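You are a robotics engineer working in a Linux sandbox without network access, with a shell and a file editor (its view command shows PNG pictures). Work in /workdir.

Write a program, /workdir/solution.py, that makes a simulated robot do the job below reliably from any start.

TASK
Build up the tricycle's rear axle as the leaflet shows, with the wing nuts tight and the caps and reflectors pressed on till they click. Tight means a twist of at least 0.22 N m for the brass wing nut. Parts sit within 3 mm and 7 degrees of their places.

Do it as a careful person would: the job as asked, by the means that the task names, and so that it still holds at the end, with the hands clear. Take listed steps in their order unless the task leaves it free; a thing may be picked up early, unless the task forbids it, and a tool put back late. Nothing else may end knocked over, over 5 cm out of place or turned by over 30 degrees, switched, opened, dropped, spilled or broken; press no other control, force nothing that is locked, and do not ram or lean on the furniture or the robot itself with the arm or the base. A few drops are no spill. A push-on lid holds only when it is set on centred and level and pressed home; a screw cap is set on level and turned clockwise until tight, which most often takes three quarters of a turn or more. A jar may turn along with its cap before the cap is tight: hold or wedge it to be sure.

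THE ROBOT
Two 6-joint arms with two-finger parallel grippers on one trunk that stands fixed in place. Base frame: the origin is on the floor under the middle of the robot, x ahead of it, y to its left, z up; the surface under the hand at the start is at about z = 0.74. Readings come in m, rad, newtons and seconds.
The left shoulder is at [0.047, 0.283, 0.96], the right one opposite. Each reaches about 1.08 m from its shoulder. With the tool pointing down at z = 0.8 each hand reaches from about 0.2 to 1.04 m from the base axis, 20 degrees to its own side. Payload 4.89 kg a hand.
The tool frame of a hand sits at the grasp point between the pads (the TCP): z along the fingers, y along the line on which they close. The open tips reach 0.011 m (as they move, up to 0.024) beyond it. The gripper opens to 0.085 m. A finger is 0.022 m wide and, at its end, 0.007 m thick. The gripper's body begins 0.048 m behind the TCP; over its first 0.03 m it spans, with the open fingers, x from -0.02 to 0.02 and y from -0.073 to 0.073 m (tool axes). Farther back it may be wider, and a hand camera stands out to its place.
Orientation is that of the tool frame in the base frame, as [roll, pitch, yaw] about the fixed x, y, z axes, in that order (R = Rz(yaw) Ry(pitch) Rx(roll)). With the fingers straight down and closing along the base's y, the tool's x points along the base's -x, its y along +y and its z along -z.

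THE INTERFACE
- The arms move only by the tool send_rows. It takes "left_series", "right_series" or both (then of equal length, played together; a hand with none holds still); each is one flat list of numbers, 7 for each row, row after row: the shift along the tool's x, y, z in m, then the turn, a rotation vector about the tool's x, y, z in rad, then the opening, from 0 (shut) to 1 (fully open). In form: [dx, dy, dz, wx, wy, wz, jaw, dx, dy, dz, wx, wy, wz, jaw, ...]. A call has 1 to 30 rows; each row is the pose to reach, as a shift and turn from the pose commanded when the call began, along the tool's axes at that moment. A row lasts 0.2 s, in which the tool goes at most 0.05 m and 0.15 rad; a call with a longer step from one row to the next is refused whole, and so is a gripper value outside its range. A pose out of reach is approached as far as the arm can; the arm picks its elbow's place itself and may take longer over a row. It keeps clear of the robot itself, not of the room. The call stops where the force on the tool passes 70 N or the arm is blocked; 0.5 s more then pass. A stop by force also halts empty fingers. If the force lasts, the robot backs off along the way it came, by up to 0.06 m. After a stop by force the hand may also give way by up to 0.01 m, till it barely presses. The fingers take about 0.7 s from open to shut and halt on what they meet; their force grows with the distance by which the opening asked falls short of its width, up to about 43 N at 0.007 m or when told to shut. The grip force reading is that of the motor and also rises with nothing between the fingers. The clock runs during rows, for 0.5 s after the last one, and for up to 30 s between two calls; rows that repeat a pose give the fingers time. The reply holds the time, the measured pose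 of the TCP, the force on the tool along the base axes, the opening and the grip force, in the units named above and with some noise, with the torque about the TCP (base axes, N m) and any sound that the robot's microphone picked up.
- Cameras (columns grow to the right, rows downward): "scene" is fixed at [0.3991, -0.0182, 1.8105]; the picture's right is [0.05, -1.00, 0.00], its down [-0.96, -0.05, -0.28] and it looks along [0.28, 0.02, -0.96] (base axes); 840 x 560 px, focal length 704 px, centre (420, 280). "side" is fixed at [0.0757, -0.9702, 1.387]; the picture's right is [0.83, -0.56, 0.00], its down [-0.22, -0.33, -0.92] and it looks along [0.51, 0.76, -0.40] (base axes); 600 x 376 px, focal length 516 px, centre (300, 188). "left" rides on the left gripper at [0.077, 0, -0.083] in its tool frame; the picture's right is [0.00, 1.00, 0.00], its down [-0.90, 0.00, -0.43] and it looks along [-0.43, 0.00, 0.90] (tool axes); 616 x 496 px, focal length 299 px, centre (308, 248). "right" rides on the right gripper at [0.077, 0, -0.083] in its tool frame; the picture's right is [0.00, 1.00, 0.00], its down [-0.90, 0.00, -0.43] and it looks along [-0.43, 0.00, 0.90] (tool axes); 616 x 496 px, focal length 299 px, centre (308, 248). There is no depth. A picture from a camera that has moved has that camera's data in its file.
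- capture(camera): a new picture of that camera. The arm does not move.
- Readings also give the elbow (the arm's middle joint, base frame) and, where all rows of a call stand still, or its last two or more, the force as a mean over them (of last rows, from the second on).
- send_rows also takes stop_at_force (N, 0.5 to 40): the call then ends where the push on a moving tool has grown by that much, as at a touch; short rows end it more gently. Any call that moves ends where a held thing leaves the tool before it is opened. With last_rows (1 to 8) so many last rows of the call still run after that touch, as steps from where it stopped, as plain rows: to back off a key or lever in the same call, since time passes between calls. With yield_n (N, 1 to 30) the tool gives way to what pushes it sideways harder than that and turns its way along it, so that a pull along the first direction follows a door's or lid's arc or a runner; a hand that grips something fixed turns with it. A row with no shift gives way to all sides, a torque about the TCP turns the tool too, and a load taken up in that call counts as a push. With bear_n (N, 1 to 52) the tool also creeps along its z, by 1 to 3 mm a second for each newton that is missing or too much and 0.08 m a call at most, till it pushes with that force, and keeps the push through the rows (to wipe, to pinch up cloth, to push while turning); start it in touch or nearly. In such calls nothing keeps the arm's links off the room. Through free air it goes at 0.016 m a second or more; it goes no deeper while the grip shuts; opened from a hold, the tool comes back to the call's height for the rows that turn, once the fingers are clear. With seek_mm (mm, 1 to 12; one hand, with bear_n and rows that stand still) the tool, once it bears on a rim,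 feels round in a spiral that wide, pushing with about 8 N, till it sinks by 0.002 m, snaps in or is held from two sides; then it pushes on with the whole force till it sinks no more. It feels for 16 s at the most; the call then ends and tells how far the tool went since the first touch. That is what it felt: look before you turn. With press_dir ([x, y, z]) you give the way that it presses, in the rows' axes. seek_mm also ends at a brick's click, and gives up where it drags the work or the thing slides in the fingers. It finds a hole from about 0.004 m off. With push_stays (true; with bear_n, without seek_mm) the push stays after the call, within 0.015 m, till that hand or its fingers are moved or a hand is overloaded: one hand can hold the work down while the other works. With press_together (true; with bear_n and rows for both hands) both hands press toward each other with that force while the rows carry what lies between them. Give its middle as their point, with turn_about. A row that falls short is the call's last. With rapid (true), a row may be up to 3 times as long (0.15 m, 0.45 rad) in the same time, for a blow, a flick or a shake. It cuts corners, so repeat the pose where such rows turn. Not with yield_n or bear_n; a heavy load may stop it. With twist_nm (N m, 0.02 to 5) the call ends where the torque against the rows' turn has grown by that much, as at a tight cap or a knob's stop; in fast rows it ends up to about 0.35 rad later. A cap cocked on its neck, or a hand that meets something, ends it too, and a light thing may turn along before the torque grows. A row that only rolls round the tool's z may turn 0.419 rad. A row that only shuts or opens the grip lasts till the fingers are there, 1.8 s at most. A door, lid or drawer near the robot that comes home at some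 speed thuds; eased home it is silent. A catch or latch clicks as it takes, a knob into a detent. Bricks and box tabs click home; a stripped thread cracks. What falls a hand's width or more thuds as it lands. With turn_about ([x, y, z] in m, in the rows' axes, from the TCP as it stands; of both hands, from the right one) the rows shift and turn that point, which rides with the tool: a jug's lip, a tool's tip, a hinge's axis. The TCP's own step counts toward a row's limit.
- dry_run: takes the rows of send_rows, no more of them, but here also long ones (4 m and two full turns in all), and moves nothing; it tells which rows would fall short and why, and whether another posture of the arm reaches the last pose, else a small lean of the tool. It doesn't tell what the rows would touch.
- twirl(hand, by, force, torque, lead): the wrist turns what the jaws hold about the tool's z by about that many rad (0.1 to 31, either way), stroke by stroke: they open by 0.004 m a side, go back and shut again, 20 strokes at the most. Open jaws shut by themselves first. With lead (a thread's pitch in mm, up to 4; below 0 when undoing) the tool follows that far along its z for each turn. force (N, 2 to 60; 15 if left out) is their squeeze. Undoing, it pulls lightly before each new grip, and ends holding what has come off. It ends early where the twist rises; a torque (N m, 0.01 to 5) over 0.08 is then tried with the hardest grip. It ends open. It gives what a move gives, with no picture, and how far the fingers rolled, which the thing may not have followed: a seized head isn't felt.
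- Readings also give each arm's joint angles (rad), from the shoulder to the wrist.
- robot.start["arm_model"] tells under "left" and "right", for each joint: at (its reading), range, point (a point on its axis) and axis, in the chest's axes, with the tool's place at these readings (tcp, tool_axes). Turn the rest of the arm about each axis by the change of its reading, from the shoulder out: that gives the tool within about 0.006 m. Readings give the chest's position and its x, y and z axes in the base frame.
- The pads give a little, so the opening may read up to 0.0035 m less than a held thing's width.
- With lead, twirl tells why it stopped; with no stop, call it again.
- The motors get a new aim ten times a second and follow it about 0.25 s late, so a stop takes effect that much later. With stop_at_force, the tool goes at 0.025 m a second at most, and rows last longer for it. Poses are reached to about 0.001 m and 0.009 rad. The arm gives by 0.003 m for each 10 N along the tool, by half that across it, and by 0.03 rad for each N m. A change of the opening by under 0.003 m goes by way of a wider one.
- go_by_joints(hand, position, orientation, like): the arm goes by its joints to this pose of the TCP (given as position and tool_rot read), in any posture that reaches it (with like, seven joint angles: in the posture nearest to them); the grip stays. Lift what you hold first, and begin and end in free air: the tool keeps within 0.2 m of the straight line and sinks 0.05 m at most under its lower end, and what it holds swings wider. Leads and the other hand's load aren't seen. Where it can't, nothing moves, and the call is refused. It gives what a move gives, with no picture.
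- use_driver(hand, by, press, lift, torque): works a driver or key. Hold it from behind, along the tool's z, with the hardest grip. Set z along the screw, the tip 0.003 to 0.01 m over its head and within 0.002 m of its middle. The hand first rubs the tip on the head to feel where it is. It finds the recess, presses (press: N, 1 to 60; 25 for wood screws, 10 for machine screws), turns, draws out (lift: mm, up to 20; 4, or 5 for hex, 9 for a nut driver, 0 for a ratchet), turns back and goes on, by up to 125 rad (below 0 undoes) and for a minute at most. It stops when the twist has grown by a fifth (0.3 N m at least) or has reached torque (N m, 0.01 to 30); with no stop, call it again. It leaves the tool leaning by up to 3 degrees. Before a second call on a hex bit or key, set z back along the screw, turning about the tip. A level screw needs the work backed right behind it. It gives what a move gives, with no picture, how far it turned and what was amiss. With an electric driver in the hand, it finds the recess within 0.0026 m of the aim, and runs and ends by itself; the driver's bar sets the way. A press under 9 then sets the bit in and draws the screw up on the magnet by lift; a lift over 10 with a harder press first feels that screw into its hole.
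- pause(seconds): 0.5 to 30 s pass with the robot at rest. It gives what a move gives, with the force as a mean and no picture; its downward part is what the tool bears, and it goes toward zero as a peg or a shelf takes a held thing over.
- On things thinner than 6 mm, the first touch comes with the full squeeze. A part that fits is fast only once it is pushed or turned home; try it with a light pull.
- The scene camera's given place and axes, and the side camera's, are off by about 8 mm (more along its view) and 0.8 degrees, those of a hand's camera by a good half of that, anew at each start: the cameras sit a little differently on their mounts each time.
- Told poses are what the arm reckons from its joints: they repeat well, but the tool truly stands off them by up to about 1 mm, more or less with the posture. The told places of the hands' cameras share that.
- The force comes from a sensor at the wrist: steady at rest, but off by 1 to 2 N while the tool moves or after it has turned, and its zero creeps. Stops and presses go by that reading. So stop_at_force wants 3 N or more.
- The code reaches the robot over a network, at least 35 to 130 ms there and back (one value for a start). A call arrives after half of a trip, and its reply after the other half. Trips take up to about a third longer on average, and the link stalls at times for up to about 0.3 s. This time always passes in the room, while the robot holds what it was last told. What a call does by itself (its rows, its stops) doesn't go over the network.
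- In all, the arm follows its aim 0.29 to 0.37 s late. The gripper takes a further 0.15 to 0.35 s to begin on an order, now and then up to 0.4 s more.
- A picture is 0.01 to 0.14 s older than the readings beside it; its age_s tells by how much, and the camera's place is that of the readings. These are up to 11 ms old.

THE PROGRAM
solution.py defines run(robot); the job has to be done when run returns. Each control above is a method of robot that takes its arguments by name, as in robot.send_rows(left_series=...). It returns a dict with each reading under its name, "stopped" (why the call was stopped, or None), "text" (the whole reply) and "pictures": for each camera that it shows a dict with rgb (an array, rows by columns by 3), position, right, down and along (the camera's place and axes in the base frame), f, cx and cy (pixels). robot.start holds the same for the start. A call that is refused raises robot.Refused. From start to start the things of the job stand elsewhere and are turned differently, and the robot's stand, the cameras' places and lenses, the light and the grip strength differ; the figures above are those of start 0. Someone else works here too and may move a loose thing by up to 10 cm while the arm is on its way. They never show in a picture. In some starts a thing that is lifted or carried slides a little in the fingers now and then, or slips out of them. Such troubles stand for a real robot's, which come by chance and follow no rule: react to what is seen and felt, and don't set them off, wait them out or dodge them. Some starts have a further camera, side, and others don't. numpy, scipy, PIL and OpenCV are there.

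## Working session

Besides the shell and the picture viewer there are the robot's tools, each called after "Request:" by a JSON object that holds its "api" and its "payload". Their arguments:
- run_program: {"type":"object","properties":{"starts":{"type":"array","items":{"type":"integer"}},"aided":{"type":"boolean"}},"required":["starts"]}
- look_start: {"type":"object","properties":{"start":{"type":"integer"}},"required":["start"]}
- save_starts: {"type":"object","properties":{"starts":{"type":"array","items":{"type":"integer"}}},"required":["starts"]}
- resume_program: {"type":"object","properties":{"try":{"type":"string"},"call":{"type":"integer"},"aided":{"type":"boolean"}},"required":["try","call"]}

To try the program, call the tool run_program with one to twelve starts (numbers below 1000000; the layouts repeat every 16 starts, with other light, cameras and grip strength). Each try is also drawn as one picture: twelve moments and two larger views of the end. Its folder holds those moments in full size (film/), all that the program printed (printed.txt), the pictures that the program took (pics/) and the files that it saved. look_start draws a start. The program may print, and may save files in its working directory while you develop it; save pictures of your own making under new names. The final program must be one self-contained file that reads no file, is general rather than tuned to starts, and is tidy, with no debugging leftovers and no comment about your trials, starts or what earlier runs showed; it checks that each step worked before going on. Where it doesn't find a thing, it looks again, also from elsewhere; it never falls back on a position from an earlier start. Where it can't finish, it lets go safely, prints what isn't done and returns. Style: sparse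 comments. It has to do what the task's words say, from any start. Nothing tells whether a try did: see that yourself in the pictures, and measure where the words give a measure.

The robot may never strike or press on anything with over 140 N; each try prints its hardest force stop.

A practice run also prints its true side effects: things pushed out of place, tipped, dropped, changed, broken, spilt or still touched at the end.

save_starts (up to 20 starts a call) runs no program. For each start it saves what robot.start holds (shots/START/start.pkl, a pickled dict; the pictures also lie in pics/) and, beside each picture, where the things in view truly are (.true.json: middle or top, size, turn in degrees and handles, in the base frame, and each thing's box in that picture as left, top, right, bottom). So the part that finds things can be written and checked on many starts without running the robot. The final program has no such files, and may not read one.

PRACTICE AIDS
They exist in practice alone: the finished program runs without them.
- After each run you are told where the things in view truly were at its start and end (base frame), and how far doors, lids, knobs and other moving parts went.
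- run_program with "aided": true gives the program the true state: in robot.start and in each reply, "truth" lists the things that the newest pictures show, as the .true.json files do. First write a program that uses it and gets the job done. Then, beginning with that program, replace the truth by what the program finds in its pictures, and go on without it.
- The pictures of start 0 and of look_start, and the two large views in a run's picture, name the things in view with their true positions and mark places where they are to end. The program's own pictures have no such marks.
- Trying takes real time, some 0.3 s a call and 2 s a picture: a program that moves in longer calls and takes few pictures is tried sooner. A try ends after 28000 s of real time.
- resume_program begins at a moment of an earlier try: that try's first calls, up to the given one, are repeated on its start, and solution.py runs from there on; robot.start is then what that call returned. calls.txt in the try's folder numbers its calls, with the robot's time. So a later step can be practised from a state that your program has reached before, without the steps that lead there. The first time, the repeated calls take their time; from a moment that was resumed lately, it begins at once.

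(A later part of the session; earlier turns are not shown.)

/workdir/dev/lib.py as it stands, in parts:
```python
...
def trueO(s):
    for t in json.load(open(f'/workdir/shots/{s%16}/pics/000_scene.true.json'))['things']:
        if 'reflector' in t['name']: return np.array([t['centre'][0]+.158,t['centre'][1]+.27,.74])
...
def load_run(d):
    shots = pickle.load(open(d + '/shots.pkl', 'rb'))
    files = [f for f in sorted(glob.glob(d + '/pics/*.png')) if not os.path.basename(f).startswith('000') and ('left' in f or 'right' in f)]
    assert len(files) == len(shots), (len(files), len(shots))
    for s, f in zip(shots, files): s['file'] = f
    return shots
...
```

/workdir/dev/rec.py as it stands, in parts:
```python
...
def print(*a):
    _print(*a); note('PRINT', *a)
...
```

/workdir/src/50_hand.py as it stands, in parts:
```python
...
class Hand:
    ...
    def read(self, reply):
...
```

Request:
{"api": "run_program", "payload": {"starts": [48,49,50,52,54,55,56,57,58,60,61,63], "aided": true}}

```text
start 48: the program ran to its end; ended at 799 s after 385 calls; force stops 0; side effects: none; picture: runs/015_start48/film.png
truly, at the start (base frame, m): axle spacer middle [0.643, 0.08, 0.757], turned 0.0 degrees; axle washer middle [0.643, 0.13, 0.763], turned 0.0 degrees; axle washer middle [0.643, 0.17, 0.763], turned 0.0 degrees; repainted wheel middle [0.85, 0.39, 0.82], turned 0.0 degrees; linch pin middle [0.7, -0.235, 0.772], turned -90.0 degrees; axle spacer middle [0.643, 0.0, 0.757], turned 0.0 degrees; axle washer middle [0.643, -0.05, 0.763], turned 0.0 degrees; axle washer middle [0.643, -0.09, 0.763], turned 0.0 degrees; repainted wheel middle [0.85, -0.31, 0.82], turned 0.0 degrees; linch pin middle [0.7, -0.335, 0.772], turned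 -90.0 degrees; rubber tread middle [0.66, 0.365, 0.764], turned -90.0 degrees; axle cap middle [0.643, 0.219, 0.762], turned 0.0 degrees; tail reflector middle [0.642, -0.23, 0.761], turned -90.0 degrees; brass wing nut middle [0.821, -0.148, 0.751], turned 147.0 degrees; axle cap middle [0.643, -0.14, 0.762], turned 0.0 degrees; tail reflector middle [0.642, -0.34, 0.761], turned -90.0 degrees
truly, at the end (base frame, m): axle spacer middle [0.797, 0.137, 0.84], turned 0.0 degrees; axle washer middle [0.797, 0.15, 0.84], turned 0.0 degrees; axle washer middle [0.797, 0.19, 0.84], turned 0.0 degrees; repainted wheel middle [0.797, 0.17, 0.84], turned 0.0 degrees; linch pin middle [0.796, 0.197, 0.846], turned -90.0 degrees; axle spacer middle [0.797, -0.057, 0.84], turned 0.0 degrees; axle washer middle [0.797, -0.071, 0.84], turned 0.0 degrees; axle washer middle [0.797, -0.111, 0.84], turned 0.0 degrees; repainted wheel middle [0.797, -0.091, 0.84], turned 0.0 degrees; linch pin middle [0.797, -0.118, 0.846], turned -90.0 degrees; rubber tread middle [0.798, 0.041, 0.861], turned -90.0 degrees; axle cap middle [0.797, 0.213, 0.84], turned 0.0 degrees; tail reflector middle [0.735, 0.088, 0.842], turned -90.0 degrees; brass wing nut middle [0.797, 0.098, 0.875], turned -134.0 degrees; axle cap middle [0.797, -0.133, 0.84], turned 0.0 degrees; tail reflector middle [0.735, -0.008, 0.842], turned -90.0 degrees
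The rear axle is built up.

start 49: the program ran to its end; ended at 882 s after 410 calls; force stops 0; side effects: reflector is still touched; picture: runs/015_start49/film.png
truly, at the start (base frame, m): axle spacer middle [0.643, 0.03, 0.757], turned 0.0 degrees; axle washer middle [0.643, 0.08, 0.763], turned 0.0 degrees; axle washer middle [0.643, 0.12, 0.763], turned 0.0 degrees; repainted wheel middle [0.85, 0.34, 0.82], turned 0.0 degrees; linch pin middle [0.7, -0.285, 0.772], turned -90.0 degrees; axle spacer middle [0.643, -0.05, 0.757], turned 0.0 degrees; axle washer middle [0.643, -0.1, 0.763], turned 0.0 degrees; axle washer middle [0.643, -0.14, 0.763], turned 0.0 degrees; repainted wheel middle [0.85, -0.36, 0.82], turned 0.0 degrees; linch pin middle [0.7, -0.385, 0.772], turned -90.0 degrees; rubber tread middle [0.66, 0.315, 0.764], turned -90.0 degrees; axle cap middle [0.643, 0.17, 0.762], turned 0.0 degrees; tail reflector middle [0.642, -0.28, 0.761], turned -90.0 degrees; brass wing nut middle [0.819, -0.165, 0.751], turned -175.0 degrees; axle cap middle [0.643, -0.19, 0.762], turned 0.0 degrees; tail reflector middle [0.642, -0.39, 0.761], turned -90.0 degrees
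truly, at the end (base frame, m): axle spacer middle [0.797, 0.087, 0.84], turned 0.0 degrees; axle washer middle [0.797, 0.1, 0.84], turned 0.0 degrees; axle washer middle [0.797, 0.141, 0.84], turned 0.0 degrees; repainted wheel middle [0.797, 0.12, 0.84], turned 0.0 degrees; linch pin middle [0.796, 0.148, 0.846], turned -90.0 degrees; axle spacer middle [0.797, -0.107, 0.84], turned 0.0 degrees; axle washer middle [0.797, -0.12, 0.84], turned 0.0 degrees; axle washer middle [0.797, -0.161, 0.84], turned 0.0 degrees; repainted wheel middle [0.797, -0.14, 0.84], turned 0.0 degrees; linch pin middle [0.796, -0.168, 0.846], turned -90.0 degrees; rubber tread middle [0.796, -0.011, 0.861], turned -90.0 degrees; axle cap middle [0.797, 0.163, 0.84], turned 0.0 degrees; tail reflector middle [0.735, 0.038, 0.842], turned -91.0 degrees; brass wing nut middle [0.797, -0.068, 0.875], turned -108.0 degrees; axle cap middle [0.797, -0.183, 0.84], turned 0.0 degrees; tail reflector middle [0.735, -0.058, 0.841], turned -90.0 degrees
left wing nut: it is not where it was
left wing nut: it has not stayed as it was set down
Stopped: the left reflector does not go home.
Not done: left reflector.

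start 50: the program ran to its end; ended at 234 s after 127 calls; force stops 1, the hardest at 96 N; side effects: rear wheel is still touched; picture: runs/015_start50/film.png
truly, at the start (base frame, m): axle spacer middle [0.643, 0.08, 0.757], turned 0.0 degrees; axle washer middle [0.643, 0.13, 0.763], turned 0.0 degrees; axle washer middle [0.643, 0.17, 0.763], turned 0.0 degrees; repainted wheel middle [0.85, 0.39, 0.82], turned 0.0 degrees; linch pin middle [0.7, -0.235, 0.772], turned -90.0 degrees; axle spacer middle [0.643, 0.0, 0.757], turned 0.0 degrees; axle washer middle [0.643, -0.05, 0.763], turned 0.0 degrees; axle washer middle [0.643, -0.09, 0.763], turned 0.0 degrees; repainted wheel middle [0.85, -0.31, 0.82], turned 0.0 degrees; linch pin middle [0.7, -0.335, 0.772], turned -90.0 degrees; rubber tread middle [0.66, 0.365, 0.764], turned -90.0 degrees; axle cap middle [0.643, 0.219, 0.762], turned 0.0 degrees; tail reflector middle [0.642, -0.23, 0.761], turned -90.0 degrees; brass wing nut middle [0.978, -0.221, 0.751], turned 31.0 degrees; axle cap middle [0.643, -0.14, 0.762], turned 0.0 degrees; tail reflector middle [0.642, -0.34, 0.761], turned -90.0 degrees
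truly, at the end (base frame, m): axle spacer middle [0.797, 0.137, 0.84], turned 0.0 degrees; axle washer middle [0.797, 0.15, 0.84], turned 0.0 degrees; axle washer middle [0.643, 0.17, 0.763], turned 0.0 degrees; repainted wheel middle [0.843, 0.393, 0.822], turned 102.0 degrees; linch pin middle [0.7, -0.235, 0.772], turned -90.0 degrees; axle spacer middle [0.797, -0.057, 0.84], turned 0.0 degrees; axle washer middle [0.797, -0.071, 0.84], turned 0.0 degrees; axle washer middle [0.643, -0.09, 0.763], turned 0.0 degrees; repainted wheel middle [0.797, -0.091, 0.839], turned 0.0 degrees; linch pin middle [0.7, -0.335, 0.772], turned -90.0 degrees; rubber tread middle [0.66, 0.365, 0.764], turned -90.0 degrees; axle cap middle [0.643, 0.219, 0.762], turned 0.0 degrees; tail reflector middle [0.642, -0.23, 0.761], turned -90.0 degrees; brass wing nut middle [0.978, -0.221, 0.751], turned 31.0 degrees; axle cap middle [0.643, -0.14, 0.762], turned 0.0 degrees; tail reflector middle [0.642, -0.34, 0.761], turned -90.0 degrees
left wheel: the part has slipped in the left hand
Stopped: the left hand was stopped: stopped in row 3 (left hand): the force on the tool passed its limit at 96 N (the readings are from after the stop); the commanded pose is now the measured one.
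Not done: left wheel, left washer, right washer, right linch pin, left linch pin, left cap, right cap, left tread, left wing nut, right wing nut, right reflector, left reflector.

start 52: the program ran to its end; ended at 652 s after 322 calls; force stops 0; side effects: none; picture: runs/015_start52/film.png
truly, at the start (base frame, m): axle spacer middle [0.693, 0.18, 0.757], turned 0.0 degrees; axle washer middle [0.693, 0.23, 0.763], turned 0.0 degrees; axle washer middle [0.693, 0.27, 0.763], turned 0.0 degrees; repainted wheel middle [0.9, 0.49, 0.82], turned 0.0 degrees; linch pin middle [0.75, -0.135, 0.772], turned -90.0 degrees; axle spacer middle [0.693, 0.1, 0.757], turned 0.0 degrees; axle washer middle [0.693, 0.05, 0.763], turned 0.0 degrees; axle washer middle [0.693, 0.01, 0.763], turned 0.0 degrees; repainted wheel middle [0.9, -0.21, 0.82], turned 0.0 degrees; linch pin middle [0.75, -0.235, 0.772], turned -90.0 degrees; rubber tread middle [0.71, 0.465, 0.764], turned -90.0 degrees; axle cap middle [0.693, 0.319, 0.762], turned 0.0 degrees; tail reflector middle [0.692, -0.13, 0.761], turned -90.0 degrees; brass wing nut middle [0.636, -0.164, 0.747], turned 103.0 degrees; axle cap middle [0.693, -0.04, 0.762], turned 0.0 degrees; tail reflector middle [0.692, -0.24, 0.761], turned -90.0 degrees
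truly, at the end (base frame, m): axle spacer middle [0.847, 0.237, 0.84], turned 0.0 degrees; axle washer middle [0.847, 0.25, 0.84], turned 0.0 degrees; axle washer middle [0.847, 0.29, 0.84], turned 0.0 degrees; repainted wheel middle [0.847, 0.27, 0.84], turned 0.0 degrees; linch pin middle [0.848, 0.298, 0.846], turned -90.0 degrees; axle spacer middle [0.847, 0.043, 0.84], turned 0.0 degrees; axle washer middle [0.847, 0.029, 0.84], turned 0.0 degrees; axle washer middle [0.847, -0.011, 0.84], turned 0.0 degrees; repainted wheel middle [0.847, 0.009, 0.839], turned 0.0 degrees; linch pin middle [0.846, -0.018, 0.846], turned -90.0 degrees; rubber tread middle [0.846, 0.139, 0.861], turned -90.0 degrees; axle cap middle [0.847, 0.313, 0.84], turned 0.0 degrees; tail reflector middle [0.692, -0.13, 0.761], turned -90.0 degrees; brass wing nut middle [0.812, -0.113, 0.747], turned 90.0 degrees; axle cap middle [0.847, -0.033, 0.84], turned 0.0 degrees; tail reflector middle [0.692, -0.24, 0.761], turned -90.0 degrees
Stopped: the left wing nut does not go on.
Not done: left wing nut, right wing nut, right reflector, left reflector.

start 54: the program ran to its end; ended at 632 s after 311 calls; force stops 0; side effects: none; picture: runs/015_start54/film.png
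truly, at the start (base frame, m): axle spacer middle [0.643, 0.08, 0.757], turned 0.0 degrees; axle washer middle [0.643, 0.13, 0.763], turned 0.0 degrees; axle washer middle [0.643, 0.17, 0.763], turned 0.0 degrees; repainted wheel middle [0.85, 0.39, 0.82], turned 0.0 degrees; linch pin middle [0.7, -0.235, 0.772], turned -90.0 degrees; axle spacer middle [0.643, 0.0, 0.757], turned 0.0 degrees; axle washer middle [0.643, -0.05, 0.763], turned 0.0 degrees; axle washer middle [0.643, -0.09, 0.763], turned 0.0 degrees; repainted wheel middle [0.85, -0.31, 0.82], turned 0.0 degrees; linch pin middle [0.7, -0.335, 0.772], turned -90.0 degrees; rubber tread middle [0.66, 0.365, 0.764], turned -90.0 degrees; axle cap middle [0.643, 0.22, 0.762], turned 0.0 degrees; tail reflector middle [0.642, -0.23, 0.761], turned -90.0 degrees; brass wing nut middle [0.703, -0.173, 0.747], turned 175.0 degrees; axle cap middle [0.643, -0.14, 0.762], turned 0.0 degrees; tail reflector middle [0.642, -0.34, 0.761], turned -90.0 degrees
truly, at the end (base frame, m): axle spacer middle [0.797, 0.137, 0.84], turned 0.0 degrees; axle washer middle [0.797, 0.15, 0.84], turned 0.0 degrees; axle washer middle [0.797, 0.191, 0.84], turned 0.0 degrees; repainted wheel middle [0.797, 0.17, 0.839], turned 0.0 degrees; linch pin middle [0.796, 0.198, 0.846], turned -90.0 degrees; axle spacer middle [0.797, -0.057, 0.84], turned 0.0 degrees; axle washer middle [0.797, -0.07, 0.84], turned 0.0 degrees; axle washer middle [0.797, -0.111, 0.84], turned 0.0 degrees; repainted wheel middle [0.797, -0.09, 0.839], turned 0.0 degrees; linch pin middle [0.796, -0.118, 0.846], turned -90.0 degrees; rubber tread middle [0.798, 0.041, 0.861], turned -90.0 degrees; axle cap middle [0.797, 0.213, 0.84], turned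 0.0 degrees; tail reflector middle [0.642, -0.23, 0.761], turned -90.0 degrees; brass wing nut middle [0.826, -0.212, 0.747], turned -91.0 degrees; axle cap middle [0.797, -0.133, 0.84], turned 0.0 degrees; tail reflector middle [0.642, -0.34, 0.761], turned -90.0 degrees
Stopped: the left wing nut does not go on.
Not done: left wing nut, right wing nut, right reflector, left reflector.

start 55: the program ran to its end; ended at 833 s after 376 calls; force stops 0; side effects: reflector is still touched; picture: runs/015_start55/film.png
truly, at the start (base frame, m): axle spacer middle [0.643, 0.08, 0.757], turned 0.0 degrees; axle washer middle [0.643, 0.13, 0.763], turned 0.0 degrees; axle washer middle [0.643, 0.17, 0.763], turned 0.0 degrees; repainted wheel middle [0.85, 0.39, 0.82], turned 0.0 degrees; linch pin middle [0.7, -0.235, 0.772], turned -90.0 degrees; axle spacer middle [0.643, 0.0, 0.757], turned 0.0 degrees; axle washer middle [0.643, -0.05, 0.763], turned 0.0 degrees; axle washer middle [0.643, -0.09, 0.763], turned 0.0 degrees; repainted wheel middle [0.85, -0.31, 0.82], turned 0.0 degrees; linch pin middle [0.7, -0.335, 0.772], turned -90.0 degrees; rubber tread middle [0.66, 0.365, 0.764], turned -90.0 degrees; axle cap middle [0.643, 0.219, 0.762], turned 0.0 degrees; tail reflector middle [0.642, -0.23, 0.761], turned -90.0 degrees; brass wing nut middle [0.622, -0.394, 0.751], turned 46.0 degrees; axle cap middle [0.643, -0.14, 0.762], turned 0.0 degrees; tail reflector middle [0.642, -0.34, 0.761], turned -90.0 degrees
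truly, at the end (base frame, m): axle spacer middle [0.797, 0.137, 0.84], turned 0.0 degrees; axle washer middle [0.797, 0.15, 0.84], turned 0.0 degrees; axle washer middle [0.797, 0.19, 0.84], turned 0.0 degrees; repainted wheel middle [0.797, 0.17, 0.84], turned 0.0 degrees; linch pin middle [0.796, 0.197, 0.846], turned -90.0 degrees; axle spacer middle [0.797, -0.057, 0.84], turned 0.0 degrees; axle washer middle [0.797, -0.071, 0.84], turned 0.0 degrees; axle washer middle [0.797, -0.111, 0.84], turned 0.0 degrees; repainted wheel middle [0.797, -0.091, 0.839], turned 0.0 degrees; linch pin middle [0.796, -0.118, 0.846], turned -90.0 degrees; rubber tread middle [0.797, 0.039, 0.861], turned -90.0 degrees; axle cap middle [0.797, 0.213, 0.84], turned 0.0 degrees; tail reflector middle [0.735, 0.088, 0.842], turned -90.0 degrees; brass wing nut middle [0.797, -0.018, 0.875], turned 156.0 degrees; axle cap middle [0.797, -0.133, 0.84], turned 0.0 degrees; tail reflector middle [0.735, -0.008, 0.841], turned -91.0 degrees
Stopped: the left reflector does not go home.
Not done: left reflector.

start 56: the program ran to its end; ended at 820 s after 399 calls; force stops 0; side effects: none; picture: runs/015_start56/film.png
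truly, at the start (base frame, m): axle spacer middle [0.643, 0.08, 0.757], turned 0.0 degrees; axle washer middle [0.643, 0.13, 0.763], turned 0.0 degrees; axle washer middle [0.643, 0.17, 0.763], turned 0.0 degrees; repainted wheel middle [0.85, 0.39, 0.82], turned 0.0 degrees; linch pin middle [0.7, -0.235, 0.772], turned -90.0 degrees; axle spacer middle [0.643, 0.0, 0.757], turned 0.0 degrees; axle washer middle [0.643, -0.05, 0.763], turned 0.0 degrees; axle washer middle [0.643, -0.09, 0.763], turned 0.0 degrees; repainted wheel middle [0.85, -0.31, 0.82], turned 0.0 degrees; linch pin middle [0.7, -0.335, 0.772], turned -90.0 degrees; rubber tread middle [0.66, 0.365, 0.764], turned -90.0 degrees; axle cap middle [0.643, 0.219, 0.762], turned 0.0 degrees; tail reflector middle [0.642, -0.23, 0.761], turned -90.0 degrees; brass wing nut middle [0.73, -0.388, 0.748], turned 27.0 degrees; axle cap middle [0.643, -0.14, 0.762], turned 0.0 degrees; tail reflector middle [0.642, -0.34, 0.761], turned -90.0 degrees
truly, at the end (base frame, m): axle spacer middle [0.797, 0.137, 0.84], turned 0.0 degrees; axle washer middle [0.797, 0.15, 0.84], turned 0.0 degrees; axle washer middle [0.797, 0.19, 0.84], turned 0.0 degrees; repainted wheel middle [0.797, 0.17, 0.84], turned 0.0 degrees; linch pin middle [0.796, 0.198, 0.846], turned -90.0 degrees; axle spacer middle [0.797, -0.057, 0.84], turned 0.0 degrees; axle washer middle [0.797, -0.071, 0.84], turned 0.0 degrees; axle washer middle [0.797, -0.111, 0.84], turned 0.0 degrees; repainted wheel middle [0.797, -0.091, 0.84], turned 0.0 degrees; linch pin middle [0.797, -0.118, 0.846], turned -90.0 degrees; rubber tread middle [0.66, 0.365, 0.764], turned -90.0 degrees; axle cap middle [0.643, 0.184, 0.762], turned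 61.0 degrees; tail reflector middle [0.642, -0.23, 0.761], turned -90.0 degrees; brass wing nut middle [0.73, -0.388, 0.748], turned 27.0 degrees; axle cap middle [0.643, -0.14, 0.762], turned 0.0 degrees; tail reflector middle [0.642, -0.34, 0.761], turned -90.0 degrees
left cap: the fingers have missed it
Stopped: the left cap is nowhere to be seen.
Not done: left cap, right cap, left tread, left wing nut, right wing nut, right reflector, left reflector.

start 57: the program ran to its end; ended at 312 s after 144 calls; force stops 0; side effects: rear wheel is still touched; picture: runs/015_start57/film.png
truly, at the start (base frame, m): axle spacer middle [0.643, 0.18, 0.757], turned 0.0 degrees; axle washer middle [0.643, 0.23, 0.763], turned 0.0 degrees; axle washer middle [0.643, 0.27, 0.763], turned 0.0 degrees; repainted wheel middle [0.85, 0.49, 0.82], turned 0.0 degrees; linch pin middle [0.7, -0.135, 0.772], turned -90.0 degrees; axle spacer middle [0.643, 0.1, 0.757], turned 0.0 degrees; axle washer middle [0.643, 0.05, 0.763], turned 0.0 degrees; axle washer middle [0.643, 0.01, 0.763], turned 0.0 degrees; repainted wheel middle [0.85, -0.21, 0.82], turned 0.0 degrees; linch pin middle [0.7, -0.235, 0.772], turned -90.0 degrees; rubber tread middle [0.66, 0.465, 0.764], turned -90.0 degrees; axle cap middle [0.643, 0.319, 0.762], turned 0.0 degrees; tail reflector middle [0.642, -0.13, 0.761], turned -90.0 degrees; brass wing nut middle [0.649, -0.091, 0.75], turned -3.0 degrees; axle cap middle [0.643, -0.04, 0.762], turned 0.0 degrees; tail reflector middle [0.642, -0.24, 0.761], turned -90.0 degrees
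truly, at the end (base frame, m): axle spacer middle [0.797, 0.237, 0.84], turned 0.0 degrees; axle washer middle [0.797, 0.25, 0.84], turned 0.0 degrees; axle washer middle [0.643, 0.27, 0.763], turned 0.0 degrees; repainted wheel middle [0.797, 0.293, 0.84], turned -10.0 degrees; linch pin middle [0.7, -0.135, 0.772], turned -90.0 degrees; axle spacer middle [0.797, 0.043, 0.84], turned 0.0 degrees; axle washer middle [0.797, 0.029, 0.84], turned 0.0 degrees; axle washer middle [0.643, 0.01, 0.763], turned 0.0 degrees; repainted wheel middle [0.797, 0.009, 0.84], turned 0.0 degrees; linch pin middle [0.7, -0.235, 0.772], turned -90.0 degrees; rubber tread middle [0.66, 0.465, 0.764], turned -90.0 degrees; axle cap middle [0.643, 0.319, 0.762], turned 0.0 degrees; tail reflector middle [0.642, -0.13, 0.761], turned -90.0 degrees; brass wing nut middle [0.824, -0.11, 0.748], turned -88.0 degrees; axle cap middle [0.643, -0.04, 0.762], turned 0.0 degrees; tail reflector middle [0.642, -0.24, 0.761], turned -90.0 degrees
Stopped: the left wheel does not go home.
Not done: left wheel, left washer, right washer, right linch pin, left linch pin, left cap, right cap, left tread, left wing nut, right wing nut, right reflector, left reflector.

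start 58: the program ran to its end; ended at 413 s after 218 calls; force stops 0; side effects: none; picture: runs/015_start58/film.png
truly, at the start (base frame, m): axle spacer middle [0.643, 0.08, 0.757], turned 0.0 degrees; axle washer middle [0.643, 0.13, 0.763], turned 0.0 degrees; axle washer middle [0.643, 0.17, 0.763], turned 0.0 degrees; repainted wheel middle [0.85, 0.39, 0.82], turned 0.0 degrees; linch pin middle [0.7, -0.235, 0.772], turned -90.0 degrees; axle spacer middle [0.643, 0.0, 0.757], turned 0.0 degrees; axle washer middle [0.643, -0.05, 0.763], turned 0.0 degrees; axle washer middle [0.643, -0.09, 0.763], turned 0.0 degrees; repainted wheel middle [0.85, -0.31, 0.82], turned 0.0 degrees; linch pin middle [0.7, -0.335, 0.772], turned -90.0 degrees; rubber tread middle [0.66, 0.365, 0.764], turned -90.0 degrees; axle cap middle [0.643, 0.22, 0.762], turned 0.0 degrees; tail reflector middle [0.642, -0.23, 0.761], turned -90.0 degrees; brass wing nut middle [0.954, -0.24, 0.751], turned -1.0 degrees; axle cap middle [0.643, -0.14, 0.762], turned 0.0 degrees; tail reflector middle [0.642, -0.34, 0.761], turned -90.0 degrees
truly, at the end (base frame, m): axle spacer middle [0.643, 0.08, 0.757], turned 0.0 degrees; axle washer middle [0.643, 0.13, 0.763], turned 0.0 degrees; axle washer middle [0.643, 0.17, 0.763], turned 0.0 degrees; repainted wheel middle [0.85, 0.39, 0.82], turned 0.0 degrees; axle spacer middle [0.721, 0.061, 0.748], turned 71.0 degrees; axle washer middle [0.643, -0.05, 0.763], turned 0.0 degrees; axle washer middle [0.643, -0.09, 0.763], turned 0.0 degrees; repainted wheel middle [0.85, -0.31, 0.82], turned 0.0 degrees; rubber tread middle [0.66, 0.365, 0.764], turned -90.0 degrees; axle cap middle [0.643, 0.22, 0.762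], turned 0.0 degrees; tail reflector middle [0.642, -0.23, 0.761], turned -90.0 degrees; brass wing nut middle [0.954, -0.24, 0.751], turned -1.0 degrees; axle cap middle [0.643, -0.14, 0.762], turned 0.0 degrees; tail reflector middle [0.642, -0.34, 0.761], turned -90.0 degrees; brass wing nut middle [0.587, -0.337, 0.747], turned -103.0 degrees; saddle bracket middle [0.77, -0.515, 0.777], turned 0.0 degrees
right spacer: the part has slipped in the right hand
Stopped: the right spacer is nowhere to be seen.
Not done: right spacer, left spacer, left washer, right washer, right wheel, left wheel, left washer, right washer, right linch pin, left linch pin, left cap, right cap, left tread, left wing nut, right wing nut, right reflector, left reflector.

start 60: the program ran to its end; ended at 627 s after 312 calls; force stops 0; side effects: none; picture: runs/015_start60/film.png
truly, at the start (base frame, m): axle spacer middle [0.643, 0.08, 0.757], turned 0.0 degrees; axle washer middle [0.643, 0.13, 0.763], turned 0.0 degrees; axle washer middle [0.643, 0.17, 0.763], turned 0.0 degrees; repainted wheel middle [0.85, 0.39, 0.82], turned 0.0 degrees; linch pin middle [0.7, -0.235, 0.772], turned -90.0 degrees; axle spacer middle [0.643, 0.0, 0.757], turned 0.0 degrees; axle washer middle [0.643, -0.05, 0.763], turned 0.0 degrees; axle washer middle [0.643, -0.09, 0.763], turned 0.0 degrees; repainted wheel middle [0.85, -0.31, 0.82], turned 0.0 degrees; linch pin middle [0.7, -0.335, 0.772], turned -90.0 degrees; rubber tread middle [0.66, 0.365, 0.764], turned -90.0 degrees; axle cap middle [0.643, 0.219, 0.762], turned 0.0 degrees; tail reflector middle [0.642, -0.23, 0.761], turned -90.0 degrees; brass wing nut middle [0.688, -0.402, 0.747], turned 3.0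 degrees; axle cap middle [0.643, -0.14, 0.762], turned 0.0 degrees; tail reflector middle [0.642, -0.34, 0.761], turned -90.0 degrees
truly, at the end (base frame, m): axle spacer middle [0.797, 0.137, 0.84], turned 0.0 degrees; axle washer middle [0.797, 0.15, 0.84], turned 0.0 degrees; axle washer middle [0.797, 0.19, 0.84], turned 0.0 degrees; repainted wheel middle [0.797, 0.17, 0.84], turned 0.0 degrees; linch pin middle [0.796, 0.198, 0.846], turned -90.0 degrees; axle spacer middle [0.797, -0.057, 0.84], turned 0.0 degrees; axle washer middle [0.797, -0.071, 0.84], turned 0.0 degrees; axle washer middle [0.797, -0.111, 0.84], turned 0.0 degrees; repainted wheel middle [0.797, -0.091, 0.839], turned 0.0 degrees; linch pin middle [0.798, -0.118, 0.846], turned -90.0 degrees; rubber tread middle [0.796, 0.039, 0.861], turned -90.0 degrees; axle cap middle [0.797, 0.213, 0.84], turned 0.0 degrees; tail reflector middle [0.642, -0.23, 0.761], turned -90.0 degrees; brass wing nut middle [0.761, -0.211, 0.747], turned -91.0 degrees; axle cap middle [0.797, -0.133, 0.84], turned 0.0 degrees; tail reflector middle [0.642, -0.34, 0.761], turned -90.0 degrees
Stopped: the left wing nut does not go on.
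Not done: left wing nut, right wing nut, right reflector, left reflector.

start 61: the program ran to its end; ended at 859 s after 405 calls; force stops 0; side effects: none; picture: runs/015_start61/film.png
truly, at the start (base frame, m): axle spacer middle [0.643, 0.08, 0.757], turned 0.0 degrees; axle washer middle [0.643, 0.13, 0.763], turned 0.0 degrees; axle washer middle [0.643, 0.17, 0.763], turned 0.0 degrees; repainted wheel middle [0.85, 0.39, 0.82], turned 0.0 degrees; linch pin middle [0.7, -0.235, 0.772], turned -90.0 degrees; axle spacer middle [0.643, 0.0, 0.757], turned 0.0 degrees; axle washer middle [0.643, -0.05, 0.763], turned 0.0 degrees; axle washer middle [0.643, -0.09, 0.763], turned 0.0 degrees; repainted wheel middle [0.85, -0.31, 0.82], turned 0.0 degrees; linch pin middle [0.7, -0.335, 0.772], turned -90.0 degrees; rubber tread middle [0.66, 0.365, 0.764], turned -90.0 degrees; axle cap middle [0.643, 0.219, 0.762], turned 0.0 degrees; tail reflector middle [0.642, -0.23, 0.761], turned -90.0 degrees; brass wing nut middle [0.752, -0.086, 0.751], turned 81.0 degrees; axle cap middle [0.643, -0.14, 0.762], turned 0.0 degrees; tail reflector middle [0.642, -0.34, 0.761], turned -90.0 degrees
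truly, at the end (base frame, m): axle spacer middle [0.797, 0.137, 0.84], turned 0.0 degrees; axle washer middle [0.797, 0.15, 0.84], turned 0.0 degrees; axle washer middle [0.797, 0.19, 0.84], turned 0.0 degrees; repainted wheel middle [0.797, 0.17, 0.84], turned 0.0 degrees; linch pin middle [0.796, 0.197, 0.846], turned -90.0 degrees; axle spacer middle [0.797, -0.057, 0.84], turned 0.0 degrees; axle washer middle [0.797, -0.071, 0.84], turned 0.0 degrees; axle washer middle [0.797, -0.111, 0.84], turned 0.0 degrees; repainted wheel middle [0.797, -0.091, 0.84], turned 0.0 degrees; linch pin middle [0.796, -0.118, 0.846], turned -107.0 degrees; rubber tread middle [0.796, 0.039, 0.861], turned -90.0 degrees; axle cap middle [0.797, 0.213, 0.84], turned 0.0 degrees; tail reflector middle [0.735, 0.088, 0.842], turned -90.0 degrees; brass wing nut middle [0.797, -0.018, 0.875], turned 178.0 degrees; axle cap middle [0.797, -0.133, 0.84], turned 0.0 degrees; tail reflector middle [0.735, -0.008, 0.842], turned -90.0 degrees
left wing nut: the part has slipped in the right hand
The rear axle is built up.

start 63: the program ran to its end; ended at 275 s after 133 calls; force stops 0; side effects: rear wheel is still touched; picture: runs/015_start63/film.png
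truly, at the start (base frame, m): axle spacer middle [0.643, 0.08, 0.757], turned 0.0 degrees; axle washer middle [0.643, 0.13, 0.763], turned 0.0 degrees; axle washer middle [0.643, 0.17, 0.763], turned 0.0 degrees; repainted wheel middle [0.85, 0.39, 0.82], turned 0.0 degrees; linch pin middle [0.7, -0.235, 0.772], turned -90.0 degrees; axle spacer middle [0.643, 0.0, 0.757], turned 0.0 degrees; axle washer middle [0.643, -0.05, 0.763], turned 0.0 degrees; axle washer middle [0.643, -0.09, 0.763], turned 0.0 degrees; repainted wheel middle [0.85, -0.31, 0.82], turned 0.0 degrees; linch pin middle [0.7, -0.335, 0.772], turned -90.0 degrees; rubber tread middle [0.66, 0.365, 0.764], turned -90.0 degrees; axle cap middle [0.643, 0.219, 0.762], turned 0.0 degrees; tail reflector middle [0.642, -0.23, 0.761], turned -90.0 degrees; brass wing nut middle [0.657, -0.287, 0.76], turned 85.0 degrees; axle cap middle [0.643, -0.14, 0.762], turned 0.0 degrees; tail reflector middle [0.642, -0.34, 0.761], turned -90.0 degrees
truly, at the end (base frame, m): axle spacer middle [0.797, 0.137, 0.84], turned 0.0 degrees; axle washer middle [0.797, 0.15, 0.84], turned 0.0 degrees; axle washer middle [0.643, 0.17, 0.763], turned 0.0 degrees; repainted wheel middle [0.797, 0.225, 0.843], turned -49.0 degrees; linch pin middle [0.7, -0.235, 0.772], turned -90.0 degrees; axle spacer middle [0.797, -0.057, 0.84], turned 0.0 degrees; axle washer middle [0.797, -0.071, 0.84], turned 0.0 degrees; axle washer middle [0.643, -0.09, 0.763], turned 0.0 degrees; repainted wheel middle [0.797, -0.092, 0.84], turned 0.0 degrees; linch pin middle [0.7, -0.335, 0.772], turned -90.0 degrees; rubber tread middle [0.66, 0.365, 0.764], turned -90.0 degrees; axle cap middle [0.643, 0.219, 0.762], turned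 0.0 degrees; tail reflector middle [0.642, -0.23, 0.761], turned -90.0 degrees; brass wing nut middle [0.657, -0.287, 0.76], turned 85.0 degrees; axle cap middle [0.643, -0.14, 0.762], turned 0.0 degrees; tail reflector middle [0.642, -0.34, 0.761], turned -90.0 degrees
Stopped: the left wheel does not go home.
Not done: left wheel, left washer, right washer, right linch pin, left linch pin, left cap, right cap, left tread, left wing nut, right wing nut, right reflector, left reflector.
```

```bash
cd /workdir; for s in 50 57 63; do echo == $s; grep -n "left wheel" -A3 runs/015_start$s/log.txt | tail -14 | cut -c1-150; tail -14 runs/015_start$s/trace.txt | cut -c1-200; done
```

```text
== 50
46: 206.2 plan left wheel 0.0 left w22 off [ 0.  0. 75.] tilt 0>0 turn 0 to [ -3. 131. 100.]
47: 213.0 sight left wheel [ 0.4 -0.   0. ] [ 0.   0.  -0.1] 0.95
48- 218.8 gripped [-0.1 -1.1 -0.5] 0.022 [-0.4  0.7  0.4]
49: 223.1 PRINT left wheel: the part has slipped in the left hand
50- 223.1 recover 0 stopped in row 7 (left hand): the held thing left the tool; the commanded pose is now the measured one 
51- 228.4 spots 0.53 [144. 348.  12.] 0.23 [112. 164. 128.] 0.18 [  0. 348.  12.] 0.18 [288. 428.  12.]
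52- 234.0 PRINT Stopped: the left hand was stopped: stopped in row 3 (left hand): the force on the tool passed its limit at 96 N (the readings are fro
53: 234.0 PRINT Not done: left wheel, left washer, right washer, right linch pin, left linch pin, left cap, right cap, left tread, left wing nut, righ
 204.4 right set_opening<let_go [  -3.3 -129.7  175.5] F[-0.2  0.1 -0.3] T[ 1. -2.  0.] gap 30.8  
 206.2 right move<let_go [  -3.7 -127.6  210.2] F[-0.1 -0.2  0.1] T[ 4. -1.  0.] gap 30.8  
 209.4 right travel<park [-260.3 -489.9  280.1] F[-2.9  1.8 -1.8] T[-24. -39.  -8.] gap 30.8  
 213.0 left travel<pick [ 49.3 349.9 188.9] F[-1.4 -1.5 -0.9] T[ 22. -17.   2.] gap 31.2  
 217.1 left push<pick [ 49.9 348.9 154.5] F[-0.   0.3  0.2] T[-3. -0.  1.] gap 31.2  
 218.8 left set_opening<pick [ 49.9 348.9 154.5] F[-0.4  0.7  0.4] T[-3. -6.  0.] gap 22.0  
 221.1 left move<pick [ 49.5 348.9 184.2] F[ 0.1  0.1 -3.6] T[-1.  2.  0.] gap 22.0  
 223.1 left travel<fit [ 11.1 244.5 219.2] F[-0.3  0.1 -0.4] T[-1. -4.  0.] gap 0.0  stopped in row 7 (left hand): the held thing left the tool; the commanded pose is now the measured one
 224.8 left set_opening<recover [ 11.5 245.2 219.4] F[-0.1  0.3  0.2] T[-2. -1.  0.] gap 30.0  
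 226.1 left move<recover [ 11.4 245.4 249.5] F[-0.   0.5  0.5] T[-6. -1.  0.] gap 30.0  
 228.4 left travel<find [ 40.5 350.9 215.5] F[0.1 0.1 0.1] T[-0.  1.  0.] gap 85.3  
 230.3 left travel<inspect [151.6 348.9 162.7] F[-0.1 -0.1  0.4] T[ 2. -1.  0.] gap 85.3  
 232.9 left travel<inspect [ 61.  376.3 138.7] F[ 15.  -56.5  31.7] T[-36. 145. 268.] gap 85.5  
 234.0 left travel<inspect [ 61.6 373.2 138.5] F[ -1.4 -12.8   3.1] T[12. 14. 46.] gap 85.5  stopped in row 3 (left hand): the force on the tool passed its limit at 96 N (the readings are from after t
== 57
55: 275.7 plan left wheel 0.0 left w22 off [ 0.  0. 75.] tilt 0>0 turn 0 to [ -3. 131. 100.]
56: 281.9 sight left wheel [0.4 0.3 0. ] [ 0.   0.  -0.3] 0.95
57- 286.7 gripped [-0.2 -0.4 -0.5] 0.0221 [ 0.2 -0.   0.5]
58: 291.8 sight left wheel [-0.   0.  -0.5] [0.  2.9 0. ] 0.96
59- 296.0 rim [ 0.  60.1  0.2]
60- 308.3 sought [ 1.5 21.3  0.4]
61- 309.5 slid 21.19 [-0.1  1.2 -2.8] stopped in row 3 (left hand): the force on the tool changed by as much as was asked; the commanded pose now lies
--
65: 311.8 PRINT Stopped: the left wheel does not go home.
66: 311.8 PRINT Not done: left wheel, left washer, right washer, right linch pin, left linch pin, left cap, right cap, left tread, left wing nut, righ
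 275.7 right move<let_go [  -2.8 -127.8  210.2] F[-0.1  0.4 -0.5] T[-9. -4. -1.] gap 30.8  
 279.0 right travel<park [-259.7 -489.5  280.1] F[-0.7  1.5  2.9] T[-26.  -6.  -1.] gap 30.8  
 281.9 left travel<pick [ 49.9 349.6 189.3] F[-1.4  0.2  1.6] T[ -6. -22.  -1.] gap 31.3  
 285.1 left push<pick [ 49.8 349.5 154.6] F[ 0.1 -0.1  0.4] T[0. 2. 0.] gap 31.3  
 286.7 left set_opening<pick [ 49.8 349.6 154.5] F[ 0.2 -0.   0.5] T[-2.  2.  0.] gap 22.1  
 289.0 left move<pick [ 49.7 349.7 184.4] F[ 0.4 -0.1 -3. ] T[ 0.  6. -2.] gap 22.1  
 291.8 left travel<fit [ -2.8 207.7 173.9] F[ 0.3  0.2 -2.6] T[-1.  7.  2.] gap 22.1  
 293.0 left move<fit [ -2.9 198.9 173.9] F[ 0.1  0.1 -3.2] T[-2.  3.  0.] gap 22.1  
 296.0 left push<fit [ -3.  191.1 174.7] F[ 0.1 -0.2 -2.7] T[4. 1. 0.] gap 22.1  stopped in row 11 (left hand): the force on the tool changed by as much as was asked; the commanded pose now lies on th
 307.4 left press<fit [ -1.5 152.3 174.9] F[-0.5  1.6 -2.8] T[ -6.  -4. -13.] gap 22.1  stopped in row 10 (left hand): it sank and bears again, or is held from two sides; the commanded pose is now the
 308.3 left press<fit [ -1.5 152.3 174.9] F[-0.1  1.  -3.1] T[-13.   4.  -6.] gap 22.1  
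 309.5 left push<fit [ -1.5 152.2 174.9] F[-0.1  1.2 -2.8] T[-7.  4. -7.] gap 22.1  stopped in row 3 (left hand): the force on the tool changed by as much as was asked; the commanded pose now lies on 
 310.6 left push<fit [ -1.4 152.1 174.9] F[-0.1  1.8 -2.7] T[-7.  6. -8.] gap 22.1  stopped in row 3 (left hand): the force on the tool changed by as much as was asked; the commanded pose now lies on 
 311.8 left push<fit [ -1.4 151.9 174.9] F[-0.5  1.7 -2.6] T[-3.  4. -8.] gap 22.1  stopped in row 3 (left hand): the force on the tool changed by as much as was asked; the commanded pose now lies on 
== 63
49: 243.6 plan left wheel 0.0 left w22 off [ 0.  0. 75.] tilt 0>0 turn 0 to [ -3. 131. 100.]
50: 249.6 sight left wheel [0.3 0.  0. ] [ 0.   0.  -0.1] 0.95
51- 254.4 gripped [0.1 0.5 0.7] 0.022 [ 1.3 -0.8 -0.4]
52: 259.3 sight left wheel [-0.   0.   1.5] [-0.   4.3 -0. ] 0.95
53- 263.5 rim [-0.3 61.9  0.4]
54- 271.3 sought [-1.3 41.8  2.2]
55- 272.5 slid 41.71 [-0.3  0.8 -2.8] stopped in row 3 (left hand): the force on the tool changed by as much as was asked; the commanded pose now lies
--
59: 274.9 PRINT Stopped: the left wheel does not go home.
60: 274.9 PRINT Not done: left wheel, left washer, right washer, right linch pin, left linch pin, left cap, right cap, left tread, left wing nut, righ
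 243.6 right move<let_go [  -3.1 -127.8  209.8] F[-0.   0.1 -0.4] T[ 0.  0. -1.] gap 30.8  
 246.9 right travel<park [-260.2 -490.   279.4] F[-1.1  0.6  2.9] T[-15. -17.  -3.] gap 30.8  
 249.6 left travel<pick [ 49.8 350.3 189.6] F[-3.6  1.3 -4.2] T[-25. -33.   7.] gap 31.1  
 252.9 left push<pick [ 50.1 350.5 155.7] F[ 0.5 -0.2 -0.8] T[1. 8. 2.] gap 31.1  
 254.4 left set_opening<pick [ 50.1 350.5 155.7] F[ 1.3 -0.8 -0.4] T[ 8. 15.  3.] gap 22.0  
 256.7 left move<pick [ 49.6 350.2 185.1] F[ 0.6 -0.6 -4.2] T[10.  6.  0.] gap 22.0  
 259.3 left travel<fit [ -2.7 208.  175.6] F[ 0.6 -0.2 -3.2] T[3. 7. 3.] gap 22.0  
 260.6 left move<fit [ -3.1 199.2 175.9] F[ 0.5  0.3 -3.4] T[-5.  7.  2.] gap 22.0  
 263.5 left push<fit [ -3.1 192.9 176.1] F[ 0.2  0.9 -2.4] T[20.  8. -1.] gap 22.0  stopped in row 11 (left hand): the force on the tool changed by as much as was asked; the commanded pose now lies on
 270.4 left press<fit [ -4.  172.8 177.9] F[ 1.   1.8 -1.7] T[-21.  12.   0.] gap 22.0  stopped in row 10 (left hand): it sank and bears again, or is held from two sides; the commanded pose is now the
 271.3 left press<fit [ -4.  172.8 177.9] F[ 0.8  1.  -2.4] T[-19.  13.  -1.] gap 22.0  
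 272.5 left push<fit [ -3.9 172.7 177.9] F[-0.3  0.8 -2.8] T[5. 6. 1.] gap 22.0  stopped in row 3 (left hand): the force on the tool changed by as much as was asked; the commanded pose now lies on the
 273.7 left push<fit [ -4.  172.2 177.7] F[ 0.1  1.7 -2.4] T[-6. -2.  1.] gap 22.0  stopped in row 3 (left hand): the force on the tool changed by as much as was asked; the commanded pose now lies on 
 274.9 left push<fit [ -4.  171.9 177.7] F[ 0.4  2.6 -3.7] T[-19.   4.  -1.] gap 22.0  stopped in row 3 (left hand): the force on the tool changed by as much as was asked; the commanded pose now lies 
```

```bash
cd /workdir && cat > dev/tr.py <<'E'
exec(open('/workdir/dev/lib.py').read())
# tr.py RUN name t0 t1 : truth of a thing at each look
r=sys.argv[1]; S=load_run('runs/'+r); O=trueO(int(r.split('start')[1])); last=None
for s in S:
    if float(sys.argv[3])<=s['t']<=float(sys.argv[4]):
        L=[f"{np.round((np.array(t['centre'])-O)*1e3).astype(int)} yaw {t['yaw']:.0f} tilt {t['tilt']}" for t in s['truth'] or [] if sys.argv[2] in t['name']]
        if L!=last: print(s['t'],s['hand'],s['who'][1:3],L)
        last=L
E
python3 dev/tr.py 015_start50 wheel 150 300; python3 dev/tr.py 015_start57 wheel 200 400; python3 dev/tr.py 015_start63 wheel 150 400; python3 dev/tr.py 015_start56 cap 100 900;  python3 dev/tr.py 015_start58 spacer 0 900; head -30 runs/015_start58/trace.txt | tail -16 | cut -c1-200
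```

```text
150.7 right ['inspect', 'find'] ['[ 50 350  80] yaw 0 tilt 90', '[  50 -350   80] yaw 0 tilt 90']
193.4 right ['sight', 'fit'] ['[ 50 350  80] yaw 0 tilt 90', '[  -3 -208  100] yaw -1 tilt 90']
206.2 right ['sight', 'fit'] ['[ 50 350  80] yaw 0 tilt 90', '[  -3 -131   99] yaw 0 tilt 90']
223.1 left ['mount', 'run'] ['[ 49 350  80] yaw 0 tilt 90', '[  -3 -131   99] yaw 0 tilt 90']
232.9 left ['inspect', 'find'] ['[ 43 354  82] yaw 103 tilt 94', '[  -3 -131   99] yaw 0 tilt 90']
200.0 right ['sight', 'pick'] ['[ 50 350  80] yaw 0 tilt 90', '[  50 -350   80] yaw 0 tilt 90']
263.9 right ['sight', 'fit'] ['[ 50 350  80] yaw 0 tilt 90', '[  -3 -209  100] yaw -1 tilt 90']
275.7 right ['sight', 'fit'] ['[ 50 350  80] yaw 0 tilt 90', '[  -3 -131  100] yaw 0 tilt 90']
291.8 left ['sight', 'fit'] ['[ -3 207  99] yaw -4 tilt 89', '[  -3 -131  100] yaw 0 tilt 90']
155.6 right ['sight', 'fit'] ['[ 50 350  80] yaw 0 tilt 90', '[  50 -350   80] yaw 0 tilt 90']
232.2 right ['sight', 'fit'] ['[ 50 350  80] yaw 0 tilt 90', '[  -3 -209   99] yaw 0 tilt 90']
243.6 right ['sight', 'fit'] ['[ 50 350  80] yaw 0 tilt 90', '[  -3 -132  100] yaw 0 tilt 90']
259.3 left ['sight', 'fit'] ['[  0 207 100] yaw 3 tilt 90', '[  -3 -132  100] yaw 0 tilt 90']
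100.1 left ['sight', 'fit'] ['[-157  179   22] yaw 0 tilt 90', '[-157 -180   22] yaw 0 tilt 90']
303.1 left ['sight', 'pick'] ['[-157  143   22] yaw 63 tilt 122', '[-157 -180   22] yaw 0 tilt 90']
314.2 left ['sight', 'fit'] ['[-157  144   22] yaw 61 tilt 119', '[-157 -180   22] yaw 0 tilt 90']
3.4 left ['_calibrate', 'run'] ['[-157   40   17] yaw 0 tilt 90', '[-157  -40   17] yaw 0 tilt 90']
48.6 right ['mount', 'run'] ['[-157   40   17] yaw 0 tilt 90', '[-79  21   8] yaw 71 tilt 90']
  46.6 right move<pick [-157.7  -43.2   68.8] F[-0.  -0.2 -0.6] T[ 3.  2. -1.] gap 16.4  
  48.6 right travel<fit [-122.   -79.3  160.6] F[0.4 0.2 0.1] T[-6.  7.  1.] gap 0.0  stopped in row 7 (right hand): the held thing left the tool; the commanded pose is now the measured one
  50.3 right set_opening<recover [-123.9  -76.9  160.4] F[0.3 0.1 0.1] T[ 1.  3. -1.] gap 30.0  
  51.7 right move<recover [-123.9  -77.2  190.1] F[ 0.   0.5 -0.1] T[-6.  2.  0.] gap 30.0  
  53.9 right travel<find [-158.   -47.9  214.1] F[ 0.   0.  -0.3] T[2. 3. 0.] gap 85.2  
  57.6 right travel<park [-261.1 -489.1  279.3] F[ 0.9 -1.8  0.7] T[25. 24.  3.] gap 85.2  
  61.0 left travel<inspect [-113.    15.2   87.3] F[-0.2  0.6  0.7] T[-1. 10. -6.] gap 85.2  
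  67.4 left travel<inspect [-117.8   40.4   81. ] F[ 1.5 -3.1  0.1] T[ 47.  20. -14.] gap 85.2  
  71.3 left travel<inspect [-76.6 -86.8 176.9] F[ 0.9 -0.7  0.3] T[  7.   9. -12.] gap 85.2  
  75.9 left travel<inspect [-88.  444.5  90.8] F[ 1.2 -1.4  0.3] T[ 22.  14. -15.] gap 85.2  
  78.6 left travel<inspect [-105.7  385.    88. ] F[1.7 0.5 0.6] T[-8. 20.  0.] gap 85.2  
  82.3 left travel<inspect [-118.6  433.9   88.2] F[-0.6  1.   0.6] T[ 0.  6. -1.] gap 85.2  
  85.0 left travel<inspect [-55.2 429.5  88.1] F[-0.7  1.  -0.1] T[-4. -1.  0.] gap 85.2  
  88.1 left travel<inspect [-24.1 405.3  95.8] F[-1.5  1.7  0.4] T[-19. -16.  22.] gap 85.2  
  90.4 left travel<inspect [ -6.1 442.5  87.9] F[-1.9  1.8  0.7] T[ -5. -13.  45.] gap 85.2  
  94.5 left travel<park [-259.9  490.2  280.2] F[-0.1  1.   0.3] T[-10.   2.  10.] gap 85.2  
```

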